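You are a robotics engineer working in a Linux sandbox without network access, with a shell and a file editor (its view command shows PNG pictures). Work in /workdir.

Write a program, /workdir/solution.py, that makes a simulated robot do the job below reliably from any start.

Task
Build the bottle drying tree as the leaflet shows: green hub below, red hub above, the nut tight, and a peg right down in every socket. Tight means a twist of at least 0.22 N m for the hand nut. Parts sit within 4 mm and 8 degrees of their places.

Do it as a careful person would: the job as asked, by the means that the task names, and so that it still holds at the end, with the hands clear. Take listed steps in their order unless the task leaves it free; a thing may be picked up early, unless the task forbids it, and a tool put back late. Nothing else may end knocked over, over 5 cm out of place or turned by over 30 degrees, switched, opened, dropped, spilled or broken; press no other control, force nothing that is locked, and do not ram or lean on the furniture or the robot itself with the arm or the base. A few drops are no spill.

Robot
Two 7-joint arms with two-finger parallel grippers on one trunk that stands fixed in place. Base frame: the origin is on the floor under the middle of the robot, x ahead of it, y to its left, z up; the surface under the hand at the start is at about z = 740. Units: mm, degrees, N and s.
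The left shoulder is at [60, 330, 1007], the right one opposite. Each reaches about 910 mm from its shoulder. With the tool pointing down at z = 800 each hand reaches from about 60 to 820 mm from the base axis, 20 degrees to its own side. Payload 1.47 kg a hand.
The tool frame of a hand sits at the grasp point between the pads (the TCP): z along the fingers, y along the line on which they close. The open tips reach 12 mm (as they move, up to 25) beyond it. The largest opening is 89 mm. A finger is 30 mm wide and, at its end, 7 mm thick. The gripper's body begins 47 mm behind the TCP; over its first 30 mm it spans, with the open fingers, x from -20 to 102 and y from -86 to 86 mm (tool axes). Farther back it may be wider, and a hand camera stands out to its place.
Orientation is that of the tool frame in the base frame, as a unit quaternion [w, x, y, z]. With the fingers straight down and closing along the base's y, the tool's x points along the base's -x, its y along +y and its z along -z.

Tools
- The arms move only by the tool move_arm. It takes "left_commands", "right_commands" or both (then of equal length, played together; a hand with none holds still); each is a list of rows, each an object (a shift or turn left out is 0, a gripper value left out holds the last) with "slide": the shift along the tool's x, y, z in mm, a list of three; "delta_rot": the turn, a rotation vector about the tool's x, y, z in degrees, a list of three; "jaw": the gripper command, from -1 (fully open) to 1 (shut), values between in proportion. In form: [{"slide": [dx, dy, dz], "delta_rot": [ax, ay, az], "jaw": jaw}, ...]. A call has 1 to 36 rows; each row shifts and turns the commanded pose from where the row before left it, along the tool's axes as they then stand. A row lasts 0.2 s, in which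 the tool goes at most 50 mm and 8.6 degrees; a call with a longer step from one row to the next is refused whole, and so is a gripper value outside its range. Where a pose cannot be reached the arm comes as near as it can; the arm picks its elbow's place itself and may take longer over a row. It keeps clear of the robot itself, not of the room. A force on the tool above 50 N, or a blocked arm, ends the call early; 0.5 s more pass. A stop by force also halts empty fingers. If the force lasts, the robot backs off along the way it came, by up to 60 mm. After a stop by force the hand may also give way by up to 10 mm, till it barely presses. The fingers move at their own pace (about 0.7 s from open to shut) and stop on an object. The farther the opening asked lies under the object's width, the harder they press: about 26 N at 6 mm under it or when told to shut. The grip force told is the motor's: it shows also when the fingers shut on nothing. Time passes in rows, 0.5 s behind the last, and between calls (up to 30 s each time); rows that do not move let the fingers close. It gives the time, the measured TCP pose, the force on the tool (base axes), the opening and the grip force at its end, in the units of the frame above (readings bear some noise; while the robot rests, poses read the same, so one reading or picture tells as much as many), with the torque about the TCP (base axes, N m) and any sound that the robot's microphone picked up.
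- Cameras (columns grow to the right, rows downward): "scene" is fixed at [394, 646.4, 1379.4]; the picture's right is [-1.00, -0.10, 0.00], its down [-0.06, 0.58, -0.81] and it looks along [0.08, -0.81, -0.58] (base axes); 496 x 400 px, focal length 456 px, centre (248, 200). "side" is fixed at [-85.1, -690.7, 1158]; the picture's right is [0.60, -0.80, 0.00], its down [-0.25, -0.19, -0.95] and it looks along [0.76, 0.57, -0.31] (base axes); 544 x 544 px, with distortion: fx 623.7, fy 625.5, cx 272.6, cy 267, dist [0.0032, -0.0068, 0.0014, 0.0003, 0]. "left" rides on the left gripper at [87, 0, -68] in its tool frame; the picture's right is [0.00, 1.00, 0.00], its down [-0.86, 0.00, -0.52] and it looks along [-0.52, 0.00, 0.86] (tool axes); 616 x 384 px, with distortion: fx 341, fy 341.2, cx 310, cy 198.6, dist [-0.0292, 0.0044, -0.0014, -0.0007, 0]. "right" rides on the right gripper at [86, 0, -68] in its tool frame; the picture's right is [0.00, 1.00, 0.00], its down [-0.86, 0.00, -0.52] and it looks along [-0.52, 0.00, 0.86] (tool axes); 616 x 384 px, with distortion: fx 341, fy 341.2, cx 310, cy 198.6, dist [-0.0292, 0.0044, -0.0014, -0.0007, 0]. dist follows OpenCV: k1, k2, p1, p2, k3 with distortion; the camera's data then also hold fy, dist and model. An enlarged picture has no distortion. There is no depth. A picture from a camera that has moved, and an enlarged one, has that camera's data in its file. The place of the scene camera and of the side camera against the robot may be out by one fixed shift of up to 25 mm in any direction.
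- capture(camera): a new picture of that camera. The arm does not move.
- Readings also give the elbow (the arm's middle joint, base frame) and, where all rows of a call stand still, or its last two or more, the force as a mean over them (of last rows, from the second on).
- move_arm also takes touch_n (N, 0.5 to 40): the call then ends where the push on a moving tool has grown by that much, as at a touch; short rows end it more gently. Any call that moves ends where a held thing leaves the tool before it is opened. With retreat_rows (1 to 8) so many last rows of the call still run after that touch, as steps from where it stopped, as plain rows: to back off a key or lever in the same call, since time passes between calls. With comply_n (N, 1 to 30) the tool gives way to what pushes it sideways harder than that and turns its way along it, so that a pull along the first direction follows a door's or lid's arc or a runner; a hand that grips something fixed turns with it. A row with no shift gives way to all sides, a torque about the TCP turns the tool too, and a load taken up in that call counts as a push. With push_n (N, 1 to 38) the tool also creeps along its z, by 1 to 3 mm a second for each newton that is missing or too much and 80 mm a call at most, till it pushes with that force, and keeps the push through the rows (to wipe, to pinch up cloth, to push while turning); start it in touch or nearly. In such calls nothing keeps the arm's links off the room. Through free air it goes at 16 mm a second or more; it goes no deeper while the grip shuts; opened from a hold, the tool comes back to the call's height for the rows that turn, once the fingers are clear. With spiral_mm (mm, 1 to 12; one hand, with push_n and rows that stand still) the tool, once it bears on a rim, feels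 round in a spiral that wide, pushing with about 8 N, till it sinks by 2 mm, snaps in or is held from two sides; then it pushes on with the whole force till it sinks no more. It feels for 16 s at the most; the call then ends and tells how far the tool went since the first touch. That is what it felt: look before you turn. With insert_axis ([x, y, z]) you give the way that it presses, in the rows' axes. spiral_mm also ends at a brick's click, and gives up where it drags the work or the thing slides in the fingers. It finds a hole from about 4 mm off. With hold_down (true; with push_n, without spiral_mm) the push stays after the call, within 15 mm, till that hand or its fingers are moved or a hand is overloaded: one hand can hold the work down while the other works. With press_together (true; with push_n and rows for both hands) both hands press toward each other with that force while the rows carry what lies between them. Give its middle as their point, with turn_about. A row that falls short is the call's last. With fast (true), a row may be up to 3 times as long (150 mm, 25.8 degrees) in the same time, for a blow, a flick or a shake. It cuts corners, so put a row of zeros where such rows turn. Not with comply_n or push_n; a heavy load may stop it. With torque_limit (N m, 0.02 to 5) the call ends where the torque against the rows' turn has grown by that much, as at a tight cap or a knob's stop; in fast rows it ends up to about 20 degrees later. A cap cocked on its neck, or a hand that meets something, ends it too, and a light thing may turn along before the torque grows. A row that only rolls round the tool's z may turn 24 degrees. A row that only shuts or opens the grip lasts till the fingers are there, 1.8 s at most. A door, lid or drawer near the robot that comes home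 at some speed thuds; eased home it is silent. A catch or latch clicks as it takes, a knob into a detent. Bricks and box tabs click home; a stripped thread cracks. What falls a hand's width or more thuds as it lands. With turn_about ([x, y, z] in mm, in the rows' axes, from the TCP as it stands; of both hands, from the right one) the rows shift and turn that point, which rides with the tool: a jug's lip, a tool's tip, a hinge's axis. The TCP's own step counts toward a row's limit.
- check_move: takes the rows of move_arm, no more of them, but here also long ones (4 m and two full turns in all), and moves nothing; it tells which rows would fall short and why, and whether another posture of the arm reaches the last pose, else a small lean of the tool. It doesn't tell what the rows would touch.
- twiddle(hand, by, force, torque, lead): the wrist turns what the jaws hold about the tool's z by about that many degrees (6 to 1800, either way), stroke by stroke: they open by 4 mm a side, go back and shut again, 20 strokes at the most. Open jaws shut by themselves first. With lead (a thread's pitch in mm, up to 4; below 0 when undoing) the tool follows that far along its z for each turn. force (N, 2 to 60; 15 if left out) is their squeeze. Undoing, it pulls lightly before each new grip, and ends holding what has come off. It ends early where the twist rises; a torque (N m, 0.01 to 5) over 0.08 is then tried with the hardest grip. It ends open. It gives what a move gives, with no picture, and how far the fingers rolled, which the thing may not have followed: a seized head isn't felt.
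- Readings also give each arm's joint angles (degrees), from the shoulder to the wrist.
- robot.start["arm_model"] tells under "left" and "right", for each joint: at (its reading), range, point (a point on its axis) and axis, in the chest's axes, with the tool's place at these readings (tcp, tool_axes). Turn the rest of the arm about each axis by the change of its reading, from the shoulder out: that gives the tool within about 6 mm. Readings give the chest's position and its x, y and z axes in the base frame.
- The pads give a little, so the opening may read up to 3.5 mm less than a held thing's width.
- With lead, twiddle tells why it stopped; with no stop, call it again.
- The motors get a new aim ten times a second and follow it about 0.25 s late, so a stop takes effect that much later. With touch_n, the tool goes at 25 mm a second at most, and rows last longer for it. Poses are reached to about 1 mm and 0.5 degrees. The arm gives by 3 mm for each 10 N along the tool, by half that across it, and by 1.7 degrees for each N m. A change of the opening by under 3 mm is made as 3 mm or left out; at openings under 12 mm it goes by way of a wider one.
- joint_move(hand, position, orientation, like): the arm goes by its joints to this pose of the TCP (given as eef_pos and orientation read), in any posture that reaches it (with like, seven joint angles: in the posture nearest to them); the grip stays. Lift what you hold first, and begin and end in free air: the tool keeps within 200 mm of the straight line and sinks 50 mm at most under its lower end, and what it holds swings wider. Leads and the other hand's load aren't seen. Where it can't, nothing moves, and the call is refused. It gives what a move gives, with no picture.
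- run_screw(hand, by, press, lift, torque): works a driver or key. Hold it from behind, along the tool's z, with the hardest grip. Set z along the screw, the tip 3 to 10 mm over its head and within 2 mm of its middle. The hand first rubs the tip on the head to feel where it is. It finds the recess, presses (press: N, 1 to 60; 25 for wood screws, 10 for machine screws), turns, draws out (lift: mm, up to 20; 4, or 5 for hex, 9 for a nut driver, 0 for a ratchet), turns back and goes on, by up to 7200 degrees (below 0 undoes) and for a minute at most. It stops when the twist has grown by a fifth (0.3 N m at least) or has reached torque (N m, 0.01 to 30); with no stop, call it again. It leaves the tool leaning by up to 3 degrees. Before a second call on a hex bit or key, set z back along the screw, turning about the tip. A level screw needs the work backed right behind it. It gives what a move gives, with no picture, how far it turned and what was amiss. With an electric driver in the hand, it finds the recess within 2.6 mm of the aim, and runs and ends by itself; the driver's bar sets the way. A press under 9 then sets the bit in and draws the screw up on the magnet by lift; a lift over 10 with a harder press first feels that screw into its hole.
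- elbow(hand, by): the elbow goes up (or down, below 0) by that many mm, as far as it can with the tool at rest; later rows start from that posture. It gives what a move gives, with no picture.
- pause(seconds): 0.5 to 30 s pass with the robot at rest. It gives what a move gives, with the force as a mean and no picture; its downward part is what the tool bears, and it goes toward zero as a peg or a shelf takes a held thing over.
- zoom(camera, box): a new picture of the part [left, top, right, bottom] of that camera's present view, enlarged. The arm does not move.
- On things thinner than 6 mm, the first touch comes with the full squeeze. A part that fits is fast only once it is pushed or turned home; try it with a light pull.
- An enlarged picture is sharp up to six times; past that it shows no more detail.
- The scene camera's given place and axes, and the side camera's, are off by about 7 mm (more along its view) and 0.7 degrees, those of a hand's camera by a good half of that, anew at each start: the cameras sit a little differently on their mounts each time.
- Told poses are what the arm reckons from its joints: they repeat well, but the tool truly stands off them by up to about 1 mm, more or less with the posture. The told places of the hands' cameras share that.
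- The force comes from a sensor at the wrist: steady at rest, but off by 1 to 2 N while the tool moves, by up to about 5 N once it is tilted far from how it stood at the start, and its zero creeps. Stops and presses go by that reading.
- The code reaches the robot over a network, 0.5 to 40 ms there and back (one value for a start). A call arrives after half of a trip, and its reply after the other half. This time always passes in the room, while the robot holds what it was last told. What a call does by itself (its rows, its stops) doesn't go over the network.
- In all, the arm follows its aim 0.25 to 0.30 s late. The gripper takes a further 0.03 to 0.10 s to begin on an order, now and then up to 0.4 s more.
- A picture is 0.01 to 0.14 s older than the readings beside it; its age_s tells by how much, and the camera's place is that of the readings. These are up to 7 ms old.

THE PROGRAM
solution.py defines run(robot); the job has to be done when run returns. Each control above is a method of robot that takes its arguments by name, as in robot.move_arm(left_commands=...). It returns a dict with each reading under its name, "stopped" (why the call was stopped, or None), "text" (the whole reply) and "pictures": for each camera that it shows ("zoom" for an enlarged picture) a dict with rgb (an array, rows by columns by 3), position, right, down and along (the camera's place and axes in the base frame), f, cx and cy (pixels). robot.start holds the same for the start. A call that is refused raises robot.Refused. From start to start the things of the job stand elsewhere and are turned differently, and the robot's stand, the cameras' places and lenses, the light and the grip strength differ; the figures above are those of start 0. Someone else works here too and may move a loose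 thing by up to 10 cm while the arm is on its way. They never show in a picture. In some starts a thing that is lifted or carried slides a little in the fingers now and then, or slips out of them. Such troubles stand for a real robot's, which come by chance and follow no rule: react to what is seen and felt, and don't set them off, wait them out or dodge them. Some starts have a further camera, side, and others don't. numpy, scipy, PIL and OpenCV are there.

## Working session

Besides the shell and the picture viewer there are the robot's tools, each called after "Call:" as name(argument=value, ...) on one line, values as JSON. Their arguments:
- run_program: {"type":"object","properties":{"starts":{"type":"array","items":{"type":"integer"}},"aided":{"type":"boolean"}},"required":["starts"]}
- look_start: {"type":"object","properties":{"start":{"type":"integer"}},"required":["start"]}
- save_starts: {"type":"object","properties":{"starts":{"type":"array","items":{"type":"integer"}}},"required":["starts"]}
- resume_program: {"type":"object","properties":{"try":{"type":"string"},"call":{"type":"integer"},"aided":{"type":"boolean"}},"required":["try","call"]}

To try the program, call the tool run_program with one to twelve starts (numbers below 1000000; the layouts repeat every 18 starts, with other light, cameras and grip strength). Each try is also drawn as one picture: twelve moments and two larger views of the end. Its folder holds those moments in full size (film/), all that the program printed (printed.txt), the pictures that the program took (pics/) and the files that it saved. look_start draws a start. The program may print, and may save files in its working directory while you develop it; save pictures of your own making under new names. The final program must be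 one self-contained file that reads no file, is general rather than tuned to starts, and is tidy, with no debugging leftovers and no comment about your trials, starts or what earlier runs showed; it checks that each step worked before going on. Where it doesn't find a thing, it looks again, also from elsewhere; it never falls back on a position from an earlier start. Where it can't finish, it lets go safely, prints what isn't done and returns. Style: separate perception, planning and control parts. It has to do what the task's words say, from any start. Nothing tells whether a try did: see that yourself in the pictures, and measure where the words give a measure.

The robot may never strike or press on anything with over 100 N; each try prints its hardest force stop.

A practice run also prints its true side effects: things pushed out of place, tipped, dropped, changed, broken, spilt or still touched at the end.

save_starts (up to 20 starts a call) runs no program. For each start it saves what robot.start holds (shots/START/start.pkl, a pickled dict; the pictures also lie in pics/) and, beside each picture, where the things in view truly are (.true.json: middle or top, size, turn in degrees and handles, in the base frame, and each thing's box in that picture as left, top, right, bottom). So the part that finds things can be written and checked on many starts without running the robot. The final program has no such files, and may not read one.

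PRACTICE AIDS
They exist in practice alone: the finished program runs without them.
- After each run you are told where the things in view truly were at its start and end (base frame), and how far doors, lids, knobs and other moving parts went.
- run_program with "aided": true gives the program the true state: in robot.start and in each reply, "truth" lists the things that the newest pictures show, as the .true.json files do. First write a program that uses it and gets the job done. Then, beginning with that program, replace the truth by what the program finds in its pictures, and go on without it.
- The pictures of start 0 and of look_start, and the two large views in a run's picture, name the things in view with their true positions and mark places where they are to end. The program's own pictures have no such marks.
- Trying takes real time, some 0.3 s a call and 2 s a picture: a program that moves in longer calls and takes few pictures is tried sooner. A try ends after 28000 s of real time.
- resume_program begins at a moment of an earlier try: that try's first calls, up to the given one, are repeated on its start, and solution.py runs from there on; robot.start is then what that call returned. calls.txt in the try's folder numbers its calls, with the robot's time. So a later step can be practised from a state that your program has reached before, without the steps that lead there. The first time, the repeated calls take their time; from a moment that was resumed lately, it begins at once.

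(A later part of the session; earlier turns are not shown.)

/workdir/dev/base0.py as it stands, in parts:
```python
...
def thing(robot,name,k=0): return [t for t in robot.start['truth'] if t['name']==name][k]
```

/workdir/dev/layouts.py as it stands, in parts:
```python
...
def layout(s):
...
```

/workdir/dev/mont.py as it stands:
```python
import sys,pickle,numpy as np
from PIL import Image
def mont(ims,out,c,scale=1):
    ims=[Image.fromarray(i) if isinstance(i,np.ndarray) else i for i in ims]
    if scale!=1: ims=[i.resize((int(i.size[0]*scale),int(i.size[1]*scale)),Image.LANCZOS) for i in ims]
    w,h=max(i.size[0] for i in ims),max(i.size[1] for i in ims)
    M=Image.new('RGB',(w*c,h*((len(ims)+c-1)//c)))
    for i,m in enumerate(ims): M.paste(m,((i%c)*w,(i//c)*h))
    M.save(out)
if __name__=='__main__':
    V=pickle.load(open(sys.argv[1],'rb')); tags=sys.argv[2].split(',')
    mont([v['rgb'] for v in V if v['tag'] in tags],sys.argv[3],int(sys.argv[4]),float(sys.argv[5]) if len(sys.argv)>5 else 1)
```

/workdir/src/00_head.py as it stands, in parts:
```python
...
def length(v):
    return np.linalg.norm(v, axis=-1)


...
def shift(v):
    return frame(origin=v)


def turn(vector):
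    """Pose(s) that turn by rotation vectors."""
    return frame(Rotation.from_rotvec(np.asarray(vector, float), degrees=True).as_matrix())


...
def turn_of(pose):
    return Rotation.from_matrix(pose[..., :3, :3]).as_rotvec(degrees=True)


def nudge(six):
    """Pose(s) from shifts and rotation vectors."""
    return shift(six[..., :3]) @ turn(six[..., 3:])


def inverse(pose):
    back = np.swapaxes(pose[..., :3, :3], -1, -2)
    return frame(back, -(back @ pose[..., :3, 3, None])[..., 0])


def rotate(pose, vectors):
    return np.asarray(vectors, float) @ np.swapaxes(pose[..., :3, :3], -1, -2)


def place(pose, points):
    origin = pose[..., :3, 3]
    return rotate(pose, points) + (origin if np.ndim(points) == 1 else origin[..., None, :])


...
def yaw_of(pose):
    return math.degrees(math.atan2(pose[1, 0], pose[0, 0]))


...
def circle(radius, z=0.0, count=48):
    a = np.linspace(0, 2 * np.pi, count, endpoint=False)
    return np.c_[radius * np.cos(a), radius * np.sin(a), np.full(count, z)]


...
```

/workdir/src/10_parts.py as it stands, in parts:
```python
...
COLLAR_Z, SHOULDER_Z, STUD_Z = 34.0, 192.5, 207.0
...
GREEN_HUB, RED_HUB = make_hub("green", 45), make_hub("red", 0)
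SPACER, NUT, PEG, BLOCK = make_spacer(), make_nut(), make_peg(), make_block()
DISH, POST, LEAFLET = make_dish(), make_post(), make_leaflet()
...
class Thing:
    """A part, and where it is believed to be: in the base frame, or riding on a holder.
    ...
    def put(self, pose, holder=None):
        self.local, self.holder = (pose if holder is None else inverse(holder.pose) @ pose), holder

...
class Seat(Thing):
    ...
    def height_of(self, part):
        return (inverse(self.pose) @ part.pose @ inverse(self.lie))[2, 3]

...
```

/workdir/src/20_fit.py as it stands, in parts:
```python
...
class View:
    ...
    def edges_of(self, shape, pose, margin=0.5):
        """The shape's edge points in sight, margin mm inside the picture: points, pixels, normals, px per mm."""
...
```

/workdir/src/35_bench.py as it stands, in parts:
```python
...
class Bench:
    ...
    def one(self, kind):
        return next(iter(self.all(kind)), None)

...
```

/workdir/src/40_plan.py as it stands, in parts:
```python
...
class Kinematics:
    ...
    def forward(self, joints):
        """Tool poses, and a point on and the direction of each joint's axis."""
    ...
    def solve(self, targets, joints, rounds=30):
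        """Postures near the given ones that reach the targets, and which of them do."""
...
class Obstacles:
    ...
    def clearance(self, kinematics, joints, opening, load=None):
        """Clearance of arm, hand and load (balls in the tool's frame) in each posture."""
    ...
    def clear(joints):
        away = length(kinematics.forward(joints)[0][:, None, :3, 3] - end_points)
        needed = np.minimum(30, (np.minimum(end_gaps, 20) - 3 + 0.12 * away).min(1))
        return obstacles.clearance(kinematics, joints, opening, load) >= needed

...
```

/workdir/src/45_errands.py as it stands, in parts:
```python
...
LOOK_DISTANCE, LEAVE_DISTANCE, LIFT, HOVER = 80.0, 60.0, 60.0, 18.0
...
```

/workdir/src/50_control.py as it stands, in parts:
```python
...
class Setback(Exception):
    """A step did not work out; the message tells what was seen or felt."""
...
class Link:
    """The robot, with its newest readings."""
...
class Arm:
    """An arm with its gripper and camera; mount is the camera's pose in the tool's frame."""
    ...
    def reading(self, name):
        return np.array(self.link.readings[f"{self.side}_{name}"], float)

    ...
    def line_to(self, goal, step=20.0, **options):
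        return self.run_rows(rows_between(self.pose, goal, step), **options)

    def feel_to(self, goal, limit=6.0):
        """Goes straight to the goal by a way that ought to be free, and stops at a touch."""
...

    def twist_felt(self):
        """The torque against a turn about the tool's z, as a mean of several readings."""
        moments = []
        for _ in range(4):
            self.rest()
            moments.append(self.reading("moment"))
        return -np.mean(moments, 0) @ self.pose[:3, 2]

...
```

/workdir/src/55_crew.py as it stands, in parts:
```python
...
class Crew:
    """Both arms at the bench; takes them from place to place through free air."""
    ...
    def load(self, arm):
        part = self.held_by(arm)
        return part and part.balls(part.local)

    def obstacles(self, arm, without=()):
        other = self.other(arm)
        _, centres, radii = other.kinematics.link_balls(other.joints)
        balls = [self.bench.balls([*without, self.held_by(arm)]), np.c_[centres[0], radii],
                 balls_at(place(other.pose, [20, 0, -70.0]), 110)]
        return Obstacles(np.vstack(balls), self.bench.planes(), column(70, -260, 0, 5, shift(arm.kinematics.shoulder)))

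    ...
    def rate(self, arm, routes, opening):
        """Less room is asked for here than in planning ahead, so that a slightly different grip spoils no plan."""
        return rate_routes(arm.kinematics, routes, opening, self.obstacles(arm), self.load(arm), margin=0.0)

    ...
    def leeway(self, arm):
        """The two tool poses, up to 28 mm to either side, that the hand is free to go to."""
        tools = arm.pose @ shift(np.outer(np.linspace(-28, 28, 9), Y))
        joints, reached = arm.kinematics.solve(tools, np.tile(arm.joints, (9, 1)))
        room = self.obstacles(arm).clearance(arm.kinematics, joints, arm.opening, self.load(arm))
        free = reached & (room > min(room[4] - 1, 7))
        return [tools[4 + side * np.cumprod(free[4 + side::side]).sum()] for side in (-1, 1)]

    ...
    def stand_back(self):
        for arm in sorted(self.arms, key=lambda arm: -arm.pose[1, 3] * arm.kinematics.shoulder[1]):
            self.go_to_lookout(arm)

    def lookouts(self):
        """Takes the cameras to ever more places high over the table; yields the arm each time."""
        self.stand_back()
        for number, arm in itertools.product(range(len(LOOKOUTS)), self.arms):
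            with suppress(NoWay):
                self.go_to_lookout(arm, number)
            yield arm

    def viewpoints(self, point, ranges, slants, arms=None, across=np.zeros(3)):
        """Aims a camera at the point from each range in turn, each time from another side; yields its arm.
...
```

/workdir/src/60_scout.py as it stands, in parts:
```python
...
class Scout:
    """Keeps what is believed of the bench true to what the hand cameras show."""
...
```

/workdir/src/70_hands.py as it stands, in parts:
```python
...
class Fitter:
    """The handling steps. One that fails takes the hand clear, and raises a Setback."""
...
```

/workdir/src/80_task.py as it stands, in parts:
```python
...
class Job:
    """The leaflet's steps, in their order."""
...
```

```bash
cd /workdir && cat src/70_hands.py src/80_task.py; ls dev; cat dev/dbg.py dev/build.sh dev/once.py dev/ed.py dev/lg.sh dev/show.py dev/rec.py dev/lib.py dev/layouts.py dev/drops.py
```

```text
# ======================================================================================
# Control: taking parts and fitting them
# ======================================================================================

# The nut has to hold 0.22 N m; the wrist's readings need a margin on top of that.
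TIGHTENING_TORQUE, PROOF_TORQUE = 0.38, 0.3
MM_PER_NEWTON = 0.2


class Fitter:
    """The handling steps. One that fails takes the hand clear, and raises a Setback."""

    def __init__(self, crew, scout):
        self.crew, self.scout, self.bench = crew, scout, crew.bench

    def pick(self, errand, lift=LIFT):
        arm, part, opening = errand.arm, errand.part, opening_for(errand.part.kind, errand.hold)
        arm.open_to(opening)
        likeness = self.crew.enter(arm, pick_routes(part, errand.hold[None])[0], opening)
        part.local, outside = part.local @ likenesses(part)[likeness], arm.pose
        try:
            for short in (30, 0):
                self.scout.confirm(arm, part)
                arm.feel_to(backed_off(part.pose @ errand.hold, short))
                arm.rest()
            self.scout.confirm(arm, part, 3.0)
            arm.shut()
            lifted = shift(lift * way_out(part)) @ arm.pose
            part.put(part.pose, arm)
            if not arm.holds(part):
                raise Setback(f"the fingers shut to {arm.opening:.0f} mm on the {part.kind.name}")
            arm.feel_to(lifted, 15)
        except Setback:
            if part.holder is not None:
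                self.bench.lose(part)
            arm.open_to(opening)
            arm.line_to(outside, 10)
            raise

    def let_go(self, arm, part):
        arm.open_to(opening_for(part.kind, inverse(part.local)))
        part.put(part.pose)
        arm.line_to(backed_off(arm.pose, LEAVE_DISTANCE), 10)
        arm.rest()

    @contextmanager
    def delivering(self, arm, part, seat, landmark=None):
        """Starts the held part into its seat, and lets go of it after the work within.

        If anything fails, the hand comes clear of the seat: with the part if that comes easily, else without it.
        """
        offset = (inverse(seat.pose) @ part.pose)[:3, 3]
        started = length(offset[:2]) < 5 and offset[2] < seat.depth - 3
        if not started:
            hold = inverse(part.local)
            twin = self.crew.enter(arm, put_routes(seat, hold[None])[0], opening_for(part.kind, hold))
            seat.local = seat.local @ twins(part.kind)[twin]
        try:
            if landmark and not started:
                self.scout.take_bearings(arm, part, landmark)
                self.feel_in(arm, part, seat)
            yield
        except Setback:
            arm.rest()
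            rise = max(0.0, seat.depth + HOVER - seat.height_of(part)) * seat.pose[:3, 2]
            if not arm.holds(part) or arm.line_to(shift(rise) @ arm.pose, 5, touch_n=10):
                self.let_go(arm, part)
                self.bench.lose(part)
            raise
        self.let_go(arm, part)
        part.local, part.holder = seat.local @ seat.lie, seat.holder

    def feel_in(self, arm, part, seat):
        """Finds the way into the seat; where the part meets the rim, it is tried ever farther to the side."""
        arm.feel_to(seat.tool_for(part, seat.depth + HOVER / 2))
        for count in range(14):
            aside = rotate(seat.pose @ spin(Z, 137.5 * count), 1.3 * math.sqrt(count) * X)
            arm.settle_on(shift(aside) @ seat.tool_for(part, seat.depth + 4))
            if self.feed(arm, part, seat, seat.depth - 6, arm.rest(), 3) < seat.depth - 4:
                return
        raise Setback(f"the {part.kind.name} did not find its way in")

    def feed(self, arm, part, seat, height, idle, limit, step=1.0):
        """Moves the part down to that height over its seat, giving way to side forces, or till it meets limit N.

        idle is the force on the tool when nothing pushes. Gives the height reached.
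        """
        for _ in range(12):
            force, now = rotate(inverse(seat.pose), arm.rest() - idle), seat.height_of(part)
            down = min(now - height, 8 * step)
            if down < 0 or force[2] > limit - 1.5 or not arm.holds(part):
                break
            way = np.r_[MM_PER_NEWTON * force[:2] * (length(force[:2]) > 1.5), -down]
            stopped = arm.line_to(shift(rotate(seat.pose, way)) @ arm.pose, step, touch_n=limit - force[2])
            if seat.height_of(part) > now - 1.0 if stopped else down < 8 * step:
                break
        arm.rest()
        if not arm.holds(part):
            raise Setback(f"the {part.kind.name} slipped out of the fingers")
        return seat.height_of(part)

    def lower(self, arm, part, seat, idle):
        """Takes the part down, briskly at first, till it rests on something."""
        self.feed(arm, part, seat, 6, idle, 9, 5.0)
        self.feed(arm, part, seat, -10, idle, 4)

    def set_down(self, arm, part, seat):
        """Puts the held part on the table, or a peg in a hole of a block."""
        with self.delivering(arm, part, seat, seat.holder):
            if seat.holder is None:
                with suppress(Setback):
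                    self.scout.take_bearings(arm, part)
                arm.feel_to(seat.tool_for(part, HOVER))
            self.lower(arm, part, seat, arm.rest())

    def slide_on(self, arm, part, seat):
        """Threads a hub or the spacer on the square post, turning it to and fro where it catches."""
        with self.delivering(arm, part, seat, self.bench.one(POST)):
            idle, shoulder = arm.rest(), seat.depth - (STUD_Z - SHOULDER_Z)
            for twist in (3, -6, 9, -12, 15, -18, 9):
                if self.feed(arm, part, seat, shoulder - 12, idle, 5) < shoulder - 8:
                    return self.lower(arm, part, seat, idle)
                arm.line_to(part.pose @ shift(Z) @ spin(Z, twist) @ inverse(part.local))
            raise Setback(f"the {part.kind.name} did not go on the post")

    def screw_on(self, arm, nut, seat):
        """Sets the nut on the stud, runs it down, and feels that it is tight."""
        with self.delivering(arm, nut, seat, self.bench.one(RED_HUB)):
            self.feed(arm, nut, seat, seat.depth - 8, arm.rest(), 3)
            for _ in range(5):
                if arm.twiddle(1800, TIGHTENING_TORQUE, THREAD_PITCH):
                    break
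            tight = arm.try_twist(PROOF_TORQUE)
        if not tight:
            raise Setback(f"the nut still turns at less than {PROOF_TORQUE} N m")

    def plug_in(self, arm, peg, seat):
        with self.delivering(arm, peg, seat, seat.holder):
            self.feed(arm, peg, seat, -7, arm.rest(), 22, 1.5)

    def press_home(self, peg, seat):
        """Pushes on the peg's end with the shut finger tips; gives the height over its seat at which it stopped."""
        routes, dislike = press_routes(seat, max(seat.height_of(peg), 0.0) + 8), 10 * awkwardness(PRESSING_HOLDS)
        self.crew.stand_back()
        arm = min(self.crew.arms, key=lambda arm: np.min(self.crew.rate(arm, routes, 0)[0] + dislike))
        arm.shut()
        chosen = self.crew.enter(arm, routes, 0, dislike)
        hold, start = PRESSING_HOLDS[chosen], routes[chosen, 0]
        arm.settle_on(start)
        arm.line_to(seat.pose @ hold, 3.0, touch_n=4)
        arm.line_to(seat.pose @ shift(-14 * Z) @ hold, 1.0, touch_n=32)
        arm.rest()
        height = (inverse(seat.pose) @ arm.pose @ inverse(hold))[2, 3]
        arm.line_to(start, 10)
        return height


# ======================================================================================
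# The job
# ======================================================================================

ATTEMPTS = 8
SEEN_HOME, FELT_HOME = 2.0, 3.0


class Job:
    """The leaflet's steps, in their order."""

    def __init__(self, robot):
        self.bench = Bench()
        self.crew = Crew(robot, self.bench)
        self.scout = Scout(self.crew)
        self.fitter = Fitter(self.crew, self.scout)
        self.done, self.tried, self.setbacks = [], [], 0

    def steps(self):
        steps = [(f"the {kind.name} on the post", self.stack, kind) for kind in (GREEN_HUB, SPACER, RED_HUB)]
        steps += [("the nut tight", self.stack, NUT)]
        steps += [(f"peg {n} in the {hub.name}", self.add_peg, hub) for hub in (GREEN_HUB, RED_HUB) for n in "1234"]
        return steps

    def errands(self, parts, seats, holds):
        return share_out(plan_errands(self.crew.arms, self.crew.obstacles, parts, seats, holds, self.tried))

    def pick(self, errand, lift=LIFT):
        self.tried.append(errand)
        self.fitter.pick(errand, lift)
        return errand.arm, errand.part, errand.seat

    def take_stock(self):
        """Looks at everything anew."""
        self.crew.note_losses()
        if len(self.scout.calibrated) < 2:
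            self.scout.survey()
        for arm in self.crew.arms:
            if arm not in self.scout.calibrated:
                self.scout.calibrate(arm)
        self.scout.survey()
        self.scout.inspect_tree()

    def put_by(self, arm):
        """Frees the hand: a peg goes back in a block if it can, anything else on the table."""
        part = self.crew.held_by(arm)
        holes = self.bench.empty_holes() if part.kind is PEG and self.setbacks < 6 else []
        seat = self.crew.handiest(arm, holes) or self.crew.handiest(arm, self.bench.seats_on_table(part))
        if seat is None:
            raise Setback(f"there is no place to put the {part.kind.name} by")
        self.fitter.set_down(arm, part, seat)
        self.crew.stand_back()

    def fetch(self, kind, seats, later=()):
        """Gets a part in hand for one of the seats, sparing those that suit the later seats; gives arm, part, seat."""
        for arm in filter(self.crew.held_by, self.crew.arms):
            seat = self.crew.handiest(arm, seats) if self.setbacks % 2 else None
            if seat:
                return arm, self.crew.held_by(arm), seat
            self.put_by(arm)
        for _ in range(4):
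            fallen = [part for part in self.bench.loose(kind) if part.tumbled][:1]
            parts = fallen or self.bench.loose(kind)
            holds = FALLEN_PEG_GRIPS if fallen and kind is PEG else FITTING_GRIPS[kind]
            errands = [e for e in self.errands(parts, [*seats, *later * (not fallen)], holds) if e.seat in seats]
            if errands:
                return self.pick(max(errands, key=lambda errand: errand.cost))
            self.fitter.set_down(*self.pick(self.plan_relay(parts, seats)))
            self.crew.stand_back()
            if fallen:
                self.scout.survey()
        raise Setback(f"no hand can take the {kind.name} so as to fit it")

    def plan_relay(self, parts, seats):
        """An errand that brings one of the parts nearer to where a hand can take it to one of the seats."""
        part, kind = parts[0], parts[0].kind
        for stop in self.bench.empty_holes() if kind is PEG else self.bench.seats_on_table(part):
            if self.errands([stop], seats, FITTING_GRIPS[kind]):
                for errand in self.errands(parts, [stop], SHIFTING_GRIPS[kind]):
                    return errand
        for stop in self.bench.seats_on_table(part, (90, -90)) if part.tumbled and kind in LAYING_GRIPS else []:
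            for errand in self.errands(parts, [stop], LAYING_GRIPS[kind]):
                return errand
        raise Setback(f"no hand can get at the {kind.name}")

    def measure(self, part, seat):
        """How far over the bottom of its seat the camera shows the part."""
        height = self.scout.height_in(part, seat)
        if height is None:
            self.bench.lose(part)
            raise Setback(f"the {part.kind.name} does not show in its place")
        return height

    def stack(self, kind):
        part, seat = self.bench.one(kind), self.bench.seat_on_post(kind)
        if self.bench.occupant(seat):
            errands = self.errands([part], [seat], FITTING_GRIPS[kind])
            if not errands:
                raise Setback(f"no hand can get at the {kind.name}")
            arm = self.pick(errands[0], 0.0)[0]
        else:
            arm = self.fetch(kind, [seat])[0]
        (self.fitter.screw_on if kind is NUT else self.fitter.slide_on)(arm, part, seat)
        if abs(self.measure(part, seat)) > FELT_HOME:
            raise Setback(f"the {kind.name} is not right down")
        return part

    def open_sockets(self, kind):
        return [seat for seat in self.bench.seats_for_pegs(self.bench.one(kind))
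                if self.bench.occupant(seat) not in self.done]

    def add_peg(self, kind):
        now, later = self.open_sockets(kind), self.open_sockets(RED_HUB) if kind is GREEN_HUB else []
        seat = next(filter(self.bench.occupant, now), None)
        if seat is None:
            arm, peg, seat = self.fetch(PEG, now, later)
            self.fitter.plug_in(arm, peg, seat)
        peg = self.bench.occupant(seat)
        if abs(self.measure(peg, seat)) > SEEN_HOME and abs(self.fitter.press_home(peg, seat)) > FELT_HOME:
            raise Setback("the peg is not right down")
        peg.local = seat.local
        return peg

    def carry_out(self):
        """Gives the names of the steps that could not be done."""
        steps = self.steps()
        while len(self.done) < len(steps) and self.setbacks < ATTEMPTS:
            name, action, kind = steps[len(self.done)]
            try:
                if self.setbacks or not self.done:
                    self.take_stock()
                self.crew.stand_back()
                self.done.append(action(kind))
                self.tried, self.setbacks = [], 0
            except Setback as setback:
                print(f"Setback with {name}: {setback}")
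                self.setbacks += 1
        return [name for name, _, _ in steps[len(self.done):]]

    def leave(self):
        """Puts by what is still held, and takes the hands clear."""
        self.crew.note_losses()
        for arm in filter(self.crew.held_by, self.crew.arms):
            try:
                self.put_by(arm)
            except Setback as setback:
                print(f"Setback on leaving: {setback}")
        with suppress(Setback):
            self.crew.stand_back()


def run(robot):
    job = Job(robot)
    undone = job.carry_out()
    job.leave()
    print("Not done: " + "; ".join(undone) if undone else "The drying tree is built.")
C0.pkl
base0.py
build.sh
dbg.py
drops.py
e1.py
e2.py
e3.py
e4.py
e5.py
e6.py
ed.py
layouts.py
lg.sh
lib.py
meas.py
meas2.py
mont.py
once.py
rec.py
show.py
t1.py
t2.py
t3.py
t4.py
t5.py
t6.py
t7.py
t8.py
t9.py

# ---------------- debugging (development only) ----------------
import pickle, time, os, traceback
np.set_printoptions(precision=2,suppress=True,linewidth=200)
def six(T): return np.r_[T[:3,3],turn_of(T)]
_SPENT={}; _N=[0]; _CALLS=[0]; _TRUTH={}; _T0=time.time()
def log(*a):
    with open('log.txt','a') as f: print('[%d]'%_CALLS[0],*a,file=f)
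_call=Link.call
def _counted(self,control,**k):
    _CALLS[0]+=1
    t=time.time()
    try: r=_call(self,control,**k); _SPENT[control]=_SPENT.get(control,0)+time.time()-t
    except NoWay as e: log('REFUSED',e); raise
    if r.get('stopped'): log('      stop:',control,'touch' if 'changed by as much' in r['stopped'] else r['stopped'][:200])
    if control=='twiddle': log('      twiddle',r.get('fingers rolled'),r.get('strokes'),r[k['hand']+'_eef_pos'])
    for key in r:
        if 'sound' in key or 'heard' in key: log('      SOUND',key,r[key])
    if control=='move_arm':
        for s in('left','right'):
            if k.get(s+'_commands',[{}])[0].get('delta_rot')==[0,0,0.8]: log('      moment',r[s+'_moment'],r[s+'_opening'])
    if control=='zoom':
        os.makedirs('zoom',exist_ok=True)
    if control in('zoom','capture'): _TRUTH['now']=r.get('truth')
    return r
Link.call=_counted
_fit=fit_shape; _quiet=[0]
def _show(views,shape,pose,sup,guess=None,pivot=np.eye(4),span=None):
    name=next(k.name for k in (GREEN_HUB,RED_HUB,SPACER,NUT,PEG,BLOCK,DISH,POST,LEAFLET) if k.shape is shape)
    os.makedirs('fit',exist_ok=True); _N[0]+=1
    for j,v in enumerate(views):
        im=(255*(v.rgb/255)**0.7).astype('u1')
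        for p in v.edges_of(shape,pose)[1]: cv2.circle(im,(int(p[0]*16),int(p[1]*16)),14,(0,255,255),-1,cv2.LINE_AA,4)
        cv2.putText(im,'%d [%d] %s %.2f'%(_N[0],_CALLS[0],name,sup),(5,20),0,0.7,(255,255,255),2)
        cv2.imwrite('fit/%03d_%d_%s.jpg'%(_N[0],j,name.replace(' ','')),im[...,::-1],[1,80])
    with open('fits.pkl','ab') as f: pickle.dump(dict(n=_N[0],call=_CALLS[0],name=name,pose=pose,sup=sup,guess=guess,pivot=pivot,span=span,opening=views[-1].opening,cams=[v.pose for v in views],tool=views[-1].blockers[0][1],blockers=[(next((k.name for k in (GREEN_HUB,RED_HUB,SPACER,NUT,PEG,BLOCK,DISH,POST,LEAFLET) if k.shape is s),None),p) for s,p in views[-1].blockers]),f)
    log('   fit',_N[0],name,'sup %.2f'%sup,'at',pose[:3,3],'yaw %.1f op %.1f'%(yaw_of(pose),views[-1].opening),*(['d',six(inverse(guess@pivot)@pose@pivot)] if guess is not None else []))
_loc=locate
def locate(views,shape,guess,*a):
    pose,sup=_loc(views,shape,guess,*a); _show(views,shape,pose,sup,guess.pose,guess.pivot,guess.span); return pose,sup
_vf=Arm.view_from
def _v(self,p):
    v=_vf(self,p); v.opening=self.opening; return v
Arm.view_from=_v
def _name(x):
    if isinstance(x,Arm): return x.side
    if isinstance(x,Thing): return '%s%s'%(x.kind.name,x.pose[:3,3].round())
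    if isinstance(x,Kind): return x.name
    if isinstance(x,Errand): return 'errand(%.2f %s %s tilt %.0f)'%(x.cost,x.arm.side,_name(x.part),np.degrees(np.arctan2(x.hold[2,0],-x.hold[2,2])))
    if isinstance(x,(int,float)): return '%.2f'%x
    if isinstance(x,np.ndarray) and x.shape==(4,4): return str(six(x))
    if isinstance(x,tuple): return ' '.join(map(_name,x))
    return ''
def _trace(owner,names):
    for n in names.split():
        def w(f,n):
            def g(*a,**k):
                if n!='feed': log('>',n,*map(_name,a))
                r=f(*a,**k)
                if n=='feed': log('   feed to %.1f -> %.1f'%(a[4],r),'F',rotate(inverse(a[3].pose),a[1].reading('mean force')-a[5]),'off',six(inverse(a[3].pose)@a[2].pose))
                elif r is not None: log('<',n,_name(r))
                return r
            return g
        if owner is None: globals()[n]=w(globals()[n],n)
        elif hasattr(owner,n): setattr(owner,n,w(getattr(owner,n),n))
_trace(None,'solve_mount'); _trace(Scout,'survey calibrate inspect_tree height_in track_down look_for'); _trace(Fitter,'pick set_down slide_on screw_on line_up plug_in feed press_home')
_trace(Arm,'try_twist')
_si=Setback.__init__
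def _s(self,*a): _si(self,*a); log('SETBACK',*a)
Setback.__init__=_s
_run=run
def run(robot):
    try: _run(robot)
    finally: log('real time %.0f'%(time.time()-_T0),{k:round(v) for k,v in _SPENT.items()},'cpu',time.process_time(),time.strftime('%H:%M:%S'))
#!/bin/bash
# build.sh [extra dev files]: concatenates src and the extras into solution.py
cd /workdir; cat src/*.py > solution.py; for f in "$@"; do cat dev/$f >> solution.py; done; python3 -m py_compile solution.py && wc -l solution.py
ATTEMPTS=3
def sub(path, old, new):
    path='/workdir/'+path
    s=open(path).read(); assert s.count(old)==1,(path,old[:50],s.count(old)); open(path,'w').write(s.replace(old,new))
#!/bin/bash
# lg.sh run from to
awk -v a=$2 -v b=$3 '{n=substr($1,2)+0; if(n>=a&&n<=b) print}' /workdir/runs/$1*/log.txt | tr -s ' ' | cut -c1-${4:-150}
import sys,glob
sys.path.insert(0,'/workdir/dev')
from mont import mont
from PIL import Image
d=glob.glob('/workdir/runs/'+sys.argv[1]+'*')[0]
F=[f for n in sys.argv[2].split(',') for f in sorted(glob.glob(d+'/fit/%03d_*'%int(n)))]
mont([Image.open(f) for f in F],'/tmp/m.png',min(len(F),3),float(sys.argv[3]) if len(sys.argv)>3 else 0.8)
from layouts import *
from PIL import Image
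KN={k.name:k for k in (GREEN_HUB,RED_HUB,SPACER,NUT,PEG,BLOCK,DISH,POST,LEAFLET)}
def fits(run):
    d=glob.glob('/workdir/runs/'+run+'*')[0]; out=[]
    with open(d+'/fits.pkl','rb') as f:
        while True:
            try: out.append(dict(pickle.load(f),dir=d))
            except EOFError: return out
def views_of(r):
    F=sorted((int(os.path.basename(f).split('_')[0]),f) for f in glob.glob(r['dir']+'/pics/*zoom*.png'))
    C=[int(l.split()[0]) for l in open(r['dir']+'/calls.txt') if l.split()[-1]=='zoom']
    assert len(C)==len(F),(len(C),len(F))
    F=[f for n,(_,f) in zip(C,F) if n<=r['call']][-len(r['cams']):]; V=[]
    for f,c in zip(F,r['cams']):
        j=json.load(open(f[:-4]+'.json')); j['rgb']=np.array(Image.open(f).convert('RGB'))
        v=View(j); v.pose=c
        tool=c@inverse(r['cams'][-1])@r['tool']
        k=KN[r['name']]; held=length(place(inverse(r['tool'])@r['pose'],k.balls[:,:3])).min()<25 and r['pose'][2,3]>750
        op=r.get('opening', (k.width-1 if held else k.width+18 if k.width<50 else 89))
        v.blockers=[(fingers_shape(op),tool)]+[(KN[n].shape,p) for n,p in r['blockers'] if n]
        V.append(v)
    return V
import glob,pickle,sys,time
import numpy as np
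sys.path.insert(0,'/workdir/dev')
from mont import mont
np.set_printoptions(precision=2,suppress=True,linewidth=200)
exec(compile(''.join(open(f).read() for f in sorted(glob.glob('/workdir/src/*.py'))),'solution','exec'))
def draw(view,shape,pose,txt=None,im=None,col=(0,255,255)):
    im=(255*(view.rgb/255 if view.rgb.shape[2]==3 else np.clip((view.rgb[...,:3]-80)/100+view.rgb[...,3:]/100*[1,0,0],0,1))**0.7).astype('u1') if im is None else im
    for p in view.edges_of(shape,pose)[1]: cv2.circle(im,(int(p[0]*16),int(p[1]*16)),16,col,-1,cv2.LINE_AA,4)
    if txt: cv2.putText(im,txt,(5,20),0,0.7,(255,255,255),2)
    return im
def six(T): return np.r_[T[:3,3],turn_of(T)]
KINDS={'drip dish':DISH,'green hub':GREEN_HUB,'red hub':RED_HUB,'spacer':SPACER,'drying peg':PEG,'hand nut':NUT,'peg block':BLOCK}
from lib import *
import json,os
LEAF={2:(955,-107,-83),4:(883,-327,-83.5),8:(829,104,-90),9:(958,-253,-72),13:(886,-398,-101),14:(868,-75,-68),15:(927,-87,-89)}
def layout(s):
    T={}
    for f in glob.glob(f'/workdir/shots/{s}/pics/*.true.json'):
        d=json.load(open(f)); d=d if isinstance(d,list) else d.get('things',d)
        for t in d: T[(t['name'],tuple(t['centre']))]=t
    if os.path.exists(f'/workdir/data/survey_{s}.pkl'):
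        for d in pickle.load(open(f'/workdir/data/survey_{s}.pkl','rb')):
            for t in d['truth']: T[(t['name'],tuple(t['centre']))]=t
    things=[Thing(KINDS[n],upright(*c[:2],740,t['yaw'])) for (n,c),t in T.items() if n in KINDS and n not in('drying peg','peg block')]
    for side in(1,-1):
        P=[t for (n,c),t in T.items() if n=='drying peg' and c[1]*side>0]
        b=Thing(BLOCK,upright(*np.mean([t['centre'][:2] for t in P],0),740,P[0]['yaw'])); things.append(b)
        things+=[Thing(PEG,h,b) for h in BLOCK_HOLES]
    l=next(((*c[:2],t['yaw']) for (n,c),t in T.items() if n=='leaflet'),LEAF.get(s,(900,-300,-90)))
    things.append(Thing(LEAFLET,upright(l[0],l[1],740,l[2]+90)@shift([-96,0,0])))
    st=pickle.load(open(f'/workdir/shots/{s}/start.pkl','rb'))
    chest=frame(np.transpose(st['chest axes']),st['chest position'])
    return things,{a:Kinematics(st['arm_model'][a],chest) for a in('left','right')}
from rec import *
def drops(s):
    d=pickle.load(open(f'/workdir/runs/016_start{s}/drops.pkl','rb'))
    for v in d['views']:
        w=View.__new__(View); w.f,w.centre,w.rgb,w.pose=v['f'],v['centre'],v['rgb'],v['pose']; w.size=np.array(w.rgb.shape[1::-1])
        w.blockers=[(fingers_shape(v['opening']),v['tool'])]+[(KN[n].shape,p) for n,p,a in d['things'] if not a]
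        v['view']=w
    return d
SS=[0,1,2,4,5,7,8,9,10,12]
```

```bash
cd /workdir && cat > dev/dbg.py <<'EOF'

# ---------------- debugging (development only) ----------------
import pickle, time, os, traceback
np.set_printoptions(precision=2,suppress=True,linewidth=200)
def six(T): return np.r_[T[:3,3],turn_of(T)]
_SPENT={}; _N=[0]; _CALLS=[0]; _T0=time.time(); _JOB=[None]; _ZOOMS=[0]
_KINDS=(GREEN_HUB,RED_HUB,SPACER,NUT,PEG,BLOCK,DISH,POST,LEAFLET)
def log(*a):
    with open('log.txt','a') as f: print('[%d]'%_CALLS[0],*a,file=f)
_call=Link.call
def _counted(self,control,**k):
    _CALLS[0]+=1
    t=time.time()
    try: r=_call(self,control,**k); _SPENT[control]=_SPENT.get(control,0)+time.time()-t
    except NoWay as e: log('REFUSED',e); raise
    if r.get('stopped'): log('      stop:',control,'touch' if 'changed by as much' in r['stopped'] else r['stopped'][:200])
    if control=='twiddle': log('      twiddle',r.get('fingers rolled'),r.get('strokes'),r[k['hand']+'_eef_pos'])
    for key in r:
        if 'sound' in key or 'heard' in key: log('      SOUND',key,r[key])
    if control=='zoom': _ZOOMS[0]+=1
    return r
Link.call=_counted
def _kn(shape): return next((k.name for k in _KINDS if k.shape is shape),None)
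def _show(how,views,shape,pose,sup,guess=None,pivot=np.eye(4),span=None):
    name=_kn(shape)
    os.makedirs('fit',exist_ok=True); _N[0]+=1
    for j,v in enumerate(views):
        im=(255*(v.plain/255)**0.7).astype('u1')
        for p in v.edges_of(shape,pose)[1]: cv2.circle(im,(int(p[0]*16),int(p[1]*16)),14,(0,255,255),-1,cv2.LINE_AA,4)
        cv2.putText(im,'%d [%d] %s %.2f'%(_N[0],_CALLS[0],name,sup),(5,20),0,0.7,(255,255,255),2)
        cv2.imwrite('fit/%03d_%d_%s.jpg'%(_N[0],j,name.replace(' ','')),im[...,::-1],[1,80])
    with open('fits.pkl','ab') as f: pickle.dump(dict(n=_N[0],how=how,call=_CALLS[0],name=name,pose=pose,sup=sup,guess=guess,pivot=pivot,span=span,
        views=[dict(zoom=v.zoom,pose=v.pose,opening=v.opening,wood=v.rgb.shape[2]==4,blockers=[(_kn(s),p) for s,p in v.blockers]) for v in views]),f)
    log('   '+how,_N[0],name,'sup %.2f'%sup,'at',pose[:3,3],'yaw %.1f op %.1f'%(yaw_of(pose),views[-1].opening),*(['d',six(inverse(guess@pivot)@pose@pivot)] if how=='fit' else ['axis',pose[:3,2]]))
_loc=locate
def locate(views,shape,guess,*a):
    pose,sup=_loc(views,shape,guess,*a); _show('fit',views,shape,pose,sup,guess.pose,guess.pivot,guess.span); return pose,sup
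_lt=locate_tumbled
def locate_tumbled(views,kind,spot,reach):
    pose,sup=_lt(views,kind,spot,reach); _show('tumbled',views,kind.shape,pose,sup,spot,span=reach); return pose,sup
_vf=Arm.view_from
def _v(self,p):
    v=_vf(self,p); v.opening=self.opening; v.plain=v.rgb; v.zoom=_ZOOMS[0]; return v
Arm.view_from=_v
def _name(x):
    if isinstance(x,Arm): return x.side
    if isinstance(x,Thing): return '%s%s'%(x.kind.name,x.pose[:3,3].round())
    if isinstance(x,Kind): return x.name
    if isinstance(x,Errand): return 'errand(%.2f %s %s tilt %.0f to %s)'%(x.cost,x.arm.side,_name(x.part),np.degrees(np.arctan2(x.hold[2,0],-x.hold[2,2])),_name(x.seat))
    if isinstance(x,(int,float)): return '%.2f'%x
    if isinstance(x,np.ndarray) and x.shape==(4,4): return str(six(x))
    if isinstance(x,tuple): return ' '.join(map(_name,x))
    return ''
def _trace(owner,names):
    for n in names.split():
        def w(f,n):
            def g(*a,**k):
                if n not in('feed','twist_felt'): log('>',n,*map(_name,a))
                t=time.process_time()
                r=f(*a,**k)
                if n=='feed': log('   feed to %.1f -> %.1f'%(a[4],r),'F',rotate(inverse(a[3].pose),a[1].reading('mean force')-a[5]),'off',six(inverse(a[3].pose)@a[2].pose),'op %.1f'%a[1].opening)
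                elif n=='errands': log('< errands',len(r),'cpu %.1f'%(time.process_time()-t))
                elif r is not None: log('<',n,_name(r))
                return r
            return g
        if owner is None: globals()[n]=w(globals()[n],n)
        else: setattr(owner,n,w(getattr(owner,n),n))
_trace(None,'solve_mount'); _trace(Scout,'survey calibrate inspect_tree height_in track_down take_bearings'); _trace(Fitter,'pick set_down slide_on screw_on plug_in feed press_home let_go')
_trace(Arm,'try_twist twist_felt'); _trace(Job,'put_by plan_relay leave'); _trace(Bench,'regain lose')
def _state():
    job=_JOB[0]; T=job.bench.things
    return dict(call=_CALLS[0],outline=job.bench.outline,things=[(t.kind.name,t.local,t.holder.side if isinstance(t.holder,Arm) else T.index(t.holder) if t.holder else None,t.astray) for t in T],
                arms={a.side:dict(joints=a.joints,opening=a.opening,mount=a.mount,pose=a.pose,kin=a.kinematics.__dict__) for a in job.crew.arms},done=[T.index(t) for t in job.done])
_enter=Crew.enter
def _e(self,arm,routes,opening,extra_cost=0.0):
    try: return _enter(self,arm,routes,opening,extra_cost)
    except NoWay:
        log('   enter failed: feasible',np.isfinite(self.rate(arm,routes,opening)[0]).sum(),'of',len(routes),'now clear %.1f'%self.obstacles(arm).clearance(arm.kinematics,arm.joints,arm.opening,self.load(arm))[0])
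        with open('noway.pkl','ab') as f: pickle.dump(dict(_state(),arm=arm.side,routes=routes,opening=opening),f)
        raise
Crew.enter=_e
_si=Setback.__init__
def _s(self,*a):
    _si(self,*a); log('SETBACK',*a)
    if _JOB[0]:
        with open('states.pkl','ab') as f: pickle.dump(_state(),f)
Setback.__init__=_s
_ji=Job.__init__
def _j(self,robot): _ji(self,robot); _JOB[0]=self
Job.__init__=_j
_run=run
def run(robot):
    try: _run(robot)
    finally: log('real time %.0f'%(time.time()-_T0),{k:round(v) for k,v in _SPENT.items()},'cpu',time.process_time(),time.strftime('%H:%M:%S'))
EOF
python3 - <<'EOF'
import pickle
st=pickle.load(open('/workdir/shots/0/start.pkl','rb'))
print(st.keys()); print({k:list(v.keys()) for k,v in st['pictures'].items()})
EOF
cat dev/e6.py | head -50; ls runs | tail -22; head -12 runs/015_start24/calls.txt
```

```text
dict_keys(['stopped', 'text', 'time_s', 'left_eef_pos', 'left_orientation', 'left_contact_force', 'left_moment', 'left_opening', 'left_finger_force', 'left_joint angles', 'left_elbow', 'right_eef_pos', 'right_orientation', 'right_contact_force', 'right_moment', 'right_opening', 'right_finger_force', 'right_joint angles', 'right_elbow', 'chest position', 'chest axes', 'pictures', 'arm_model'])
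{'scene': ['position', 'right', 'down', 'along', 'f', 'cx', 'cy', 'age_s', 'rgb'], 'right': ['position', 'right', 'down', 'along', 'f', 'cx', 'cy', 'fy', 'dist', 'model', 'age_s', 'rgb'], 'left': ['position', 'right', 'down', 'along', 'f', 'cx', 'cy', 'fy', 'dist', 'model', 'age_s', 'rgb'], 'side': ['position', 'right', 'down', 'along', 'f', 'cx', 'cy', 'fy', 'dist', 'model', 'age_s', 'rgb']}

def run(robot):
    job=Job(robot); job.take_stock(); crew,bench=job.crew,job.bench
    rng=np.random.default_rng(int(robot.start['left_eef_pos'][0]*10))
    out=dict(drops=[],views=[]); dropped=[]
    order=[[GREEN_HUB,NUT,PEG,PEG],[SPACER,RED_HUB,PEG,PEG],[NUT,SPACER,PEG,PEG]][rng.integers(3)]
    for kind in order:
        try:
            crew.stand_back()
            dish=bench.one(DISH)
            seat=bench.seat_on_post(kind) if kind is not PEG else Seat(PEG,spin(Z,rng.uniform(90,270)-yaw_of(dish.pose))@shift([19,0,rng.choice([60,150])])@spin(Y,42.),dish,27)
            e=share_out(job.errands([p for p in bench.loose(kind) if not p.astray],[seat],FITTING_GRIPS[kind]))[0]
            if not e.arm: continue
            job.fitter.pick(e); arm=e.arm
            arm.line_to(shift(60*Z)@arm.pose); j0=arm.joints
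            job.fitter.hover(arm,e.part,seat)
            u=rng.random()
            if u<0.35: arm.line_to(arm.pose@shift(28*Y))
            else:
                path=next(joint_paths(arm.kinematics,arm.joints,j0,arm.opening,crew.obstacles(arm),crew.load(arm)))
                arm.swing_to(arm.joints+(path[0]-arm.joints)*rng.uniform(0.2,0.9))
            arm.open_to(opening_for(kind)); bench.lose(e.part); dropped.append(e.part); arm.rest()
            out['drops'].append((kind.name,e.part.pose))
        except Setback as s:
            print('setback',s)
            for arm in filter(crew.held_by,crew.arms):
                p=crew.held_by(arm); arm.open_to(80); bench.lose(p); out['drops'].append((kind.name,p.pose))
    crew.stand_back()
    names={'green hub':GREEN_HUB,'red hub':RED_HUB,'spacer':SPACER,'drying peg':PEG,'hand nut':NUT}
    truth={}
    def keep(tag,v,arm,**k): out['views'].append(dict(tag=tag,rgb=v.rgb,f=v.f,centre=v.centre,pose=v.pose,tool=arm.pose,opening=arm.opening,**k))
    def note():
        for t in _TRUTH.get('now') or []:
            k=names.get(t['name']); c=np.array(t['centre'],float)
            if k and any(p.kind is k and p.astray for p in bench.things) and not any(not p.astray and length(place(p.pose,k.height/2*Z)-c)<12 for p in bench.all(k)):
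                key=next((q for q in truth if q[0]==k.name and length(np.array(q[1:])-c)<8),(k.name,*c)); truth[key]=t
    def box(c,r): return c+np.vstack([np.eye(3),-np.eye(3)])*r
    for arm in crew.arms: keep('lookout',arm.look(),arm); note()
    with suppress(Setback):
        for arm in crew.viewpoints(place(bench.one(DISH).pose,20*Z),3*[430],[5,25]):
            keep('wide',arm.look(),arm); note()
            for key in list(truth):
                c=np.array(key[1:])
                if arm.sees(box(c,30))>0.9: keep('far',arm.zoom_on(box(c,70 if key[0]=='peg' else 40),25),arm,key=key)
    for key in list(truth):
        c=np.array(key[1:])
        if c[2]<730: continue
        with suppress(Setback):
            for arm in crew.viewpoints(c,2*[260],[5,25,40]):
                keep('near',arm.zoom_on(box(c,70 if key[0]=='peg' else 40),15),arm,key=key)
014_start20
014_start25
014_start30
015_start20
015_start21
015_start22
015_start23
015_start24
015_start25
015_start26
015_start27
015_start30
016_start0
016_start1
016_start10
016_start12
016_start2
016_start4
016_start5
016_start7
016_start8
016_start9
1 1.1 s pause
2 1.1 s capture
3 2.1 s pause
4 2.1 s capture
5 3.5 s joint_move
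6 4.5 s pause
7 8.0 s joint_move
8 11.5 s joint_move
9 12.5 s pause
10 12.6 s capture
11 12.8 s zoom
12 13.3 s zoom
```

```bash
cd /workdir && cat dev/t7.py; ls /tmp/t7_near_* | head -3; cat > dev/mock.py <<'EOF'
"""Kinematic dry run: no pictures, no contact; checks that the planning always finds a way."""
from layouts import *
import lib
class Refused(Exception): pass
class Mock:
    Refused=Refused
    def __init__(self,s):
        self.start=pickle.load(open(f'/workdir/shots/{s}/start.pkl','rb'))
        self.things,self.kin=layout(s)
        self.j={a:np.array(self.start[a+'_joint angles'],float) for a in self.kin}; self.op={a:88.8 for a in self.kin}; self.n=0
    def tool(self,a): return self.kin[a].forward(self.j[a])[0][0]
    def reply(self,stopped=None,**k):
        self.n+=1; r=dict(stopped=stopped,**k)
        for a in self.kin:
            T=self.tool(a); r.update({a+'_eef_pos':T[:3,3],a+'_orientation':np.roll(Rotation.from_matrix(T[:3,:3]).as_quat(),1),a+'_joint angles':self.j[a],a+'_opening':self.op[a],a+'_finger_force':26,a+'_mean force':[0,0,0],a+'_moment':[0,0,0]})
        return r
    def pause(self,seconds): return self.reply()
    def capture(self,camera): return self.reply(pictures=self.start['pictures'])
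    def joint_move(self,hand,position,orientation,like): self.j[hand]=np.array(like); return self.reply()
    def twiddle(self,**k): return self.reply('tight')
    def move_arm(self,touch_n=None,**k):
        (key,rows),=k.items(); a=key.split('_')[0]; T=self.tool(a)
        for r in rows:
            if 'jaw' in r: self.op[a]=(1-r['jaw'])/2*89 if r['jaw']<1 else (self.op[a]-18 if self.op[a]<70 else 0)
            T=T@shift(r.get('slide',[0,0,0]))@turn(r.get('delta_rot',[0,0,0]))
            j,ok=self.kin[a].solve(T[None],self.j[a][None],100); self.j[a]=j[0]
            if not ok[0] and length(self.tool(a)[:3,3]-T[:3,3])>3: print('   row short by',length(self.tool(a)[:3,3]-T[:3,3]),j)
        return self.reply()
rng=np.random.default_rng(0)
def noise(*s): return nudge(rng.normal(size=6)*s)
Arm.holds=lambda self,part:True
Arm.try_twist=lambda self,t:True
def _survey(self):
    if not self.bench.things:
        for _ in itertools.islice(self.crew.lookouts(),4): pass
        self.bench.things=self.crew.arms[0].link.robot.things
        self.bench.outline=np.float32([[[170,-700]],[[1100,-700]],[[1100,700]],[[170,700]]])
        d=self.bench.one(DISH); self.bench.things.append(Thing(POST,shift(SHOULDER_Z*Z),d))
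    self.crew.stand_back()
Scout.survey=_survey
Scout.calibrate=lambda self,arm:self.calibrated.add(arm)
Scout.sight=lambda self,arm,thing,reach=20:thing.pose
def _confirm(self,arm,part,within=8):
    if within>5: part.put(part.pose@noise(.3,.3,.1,*(2*[.7*(part.kind is PEG and not part.tumbled)]),.5),part.holder)
Scout.confirm=_confirm
def _tb(self,arm,part,landmark=None):
    L=self.crew.leeway(arm); LEE.append(length((L[0]-L[1])[:3,3]))
    for t in L: arm.feel_to(t)
    part.local=part.local@noise(.3,.3,.5,.3,.3,.5)
Scout.take_bearings=_tb; LEE=[]
def _hi(self,part,seat,tries=3,expected=0.0):
    for arm in self.crew.viewpoints(place(seat.pose,0.8*part.kind.height*Z),tries*[200],[25,45,65],across=seat.pose[:3,2]):
        return 2.5*(part.kind is PEG and PRESS)
Scout.height_in=_hi; PRESS=True
def _feed(self,arm,part,seat,height,idle,limit,step=1):
    arm.line_to(shift((max(height,0)-seat.height_of(part))*seat.pose[:3,2])@arm.pose); return seat.height_of(part)
Fitter.feed=_feed
_ph=Fitter.press_home
def _p(self,peg,seat): _ph(self,peg,seat); return 0
Fitter.press_home=_p
def tilt(h): return round(np.degrees(np.arctan2(h[2,0],-h[2,2])))
_pick=Fitter.pick; PICKS=[]
def _pk(self,e,lift=LIFT): PICKS.append('%s%d:%.1f'%(e.arm.side[0],tilt(e.hold),e.cost)); return _pick(self,e,lift)
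Fitter.pick=_pk
_enter=Crew.enter
def _e(self,arm,routes,opening,extra_cost=0.0):
    try: return _enter(self,arm,routes,opening,extra_cost)
    except NoWay:
        print('   enter failed in',sys._getframe(1).f_code.co_name,arm.side,'feasible',np.isfinite(self.rate(arm,routes,opening)[0]).sum(),'of',len(routes),'now clear %.1f'%self.obstacles(arm).clearance(arm.kinematics,arm.joints,arm.opening,self.load(arm))[0]); raise
Crew.enter=_e
if __name__=='__main__':
    for s in map(int,sys.argv[1:]):
        t=time.process_time(); r=Mock(s); PICKS.clear(); LEE.clear(); run(r); print(s,'calls',r.n,'cpu %.0f'%(time.process_time()-t),*PICKS,'min leeway %.0f'%min(LEE),flush=True)
EOF
cd dev; export OMP_NUM_THREADS=1; timeout 500 python3 mock.py 7 8
```

```text
from drops import *
tag=sys.argv[1]; rng=np.random.default_rng(1); ims=[]; R={}
for s in map(int,sys.argv[2:]):
    d=drops(s)
    for key in d['truth']:
        V=[v['view'] for v in d['views'] if v['tag']==tag and v['key']==key]; c=np.array(key[1:]); k=KN[key[0]]
        if os.environ.get('K',key[0])!=key[0]: continue
        if k is PEG: [v.bring_out_wood() for v in V]
        for W in ([V] if tag=='near' and V else [[v] for v in V]):
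            t=time.time(); spot=W[0].on_level(W[0].project(c)[0],TABLE_Z+k.patch[2]) if tag=='far' else c+rng.normal(0,4,3); spot=spot+rng.uniform(-15,15,3)*[1,1,0]*(tag=='far')
            pose,sup=locate_tumbled(W,k,spot,35 if tag=='far' else 15); R[s,key]=pose
            print(s,key[0],'sup %.2f'%sup,'err',(place(pose,k.height/2*Z)-c).round(),'tilt %.0f'%angle_between(pose[:3,2],Z),'t %.0f'%(time.time()-t),flush=True)
            Image.fromarray(draw(W[0],k.shape,pose,'%d %.2f'%(s,sup))).save('/tmp/t7_%s_%d_%d.png'%(tag,s,len(ims))); ims.append(0)
pickle.dump(R,open('/tmp/t7_%s_%s.pkl'%(tag,sys.argv[2]),'wb'))
/tmp/t7_near_0.pkl
/tmp/t7_near_0_0.png
/tmp/t7_near_0_1.pngTraceback (most recent call last):
  File "/workdir/dev/mock.py", line 73, in <module>
    t=time.process_time(); r=Mock(s); PICKS.clear(); LEE.clear(); run(r); print(s,'calls',r.n,'cpu %.0f'%(time.process_time()-t),*PICKS,'min leeway %.0f'%min(LEE),flush=True)
                                                                  ~~~^^^
  File "solution", line 2007, in run
  File "solution", line 1986, in carry_out
  File "solution", line 1955, in stack
  File "solution", line 1918, in fetch
  File "solution", line 1879, in errands
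  File "solution", line 1195, in plan_errands
  File "solution", line 1153, in pick_routes
  File "solution", line 1127, in likenesses
TypeError: can't multiply sequence by non-int of type 'numpy.bool'
```

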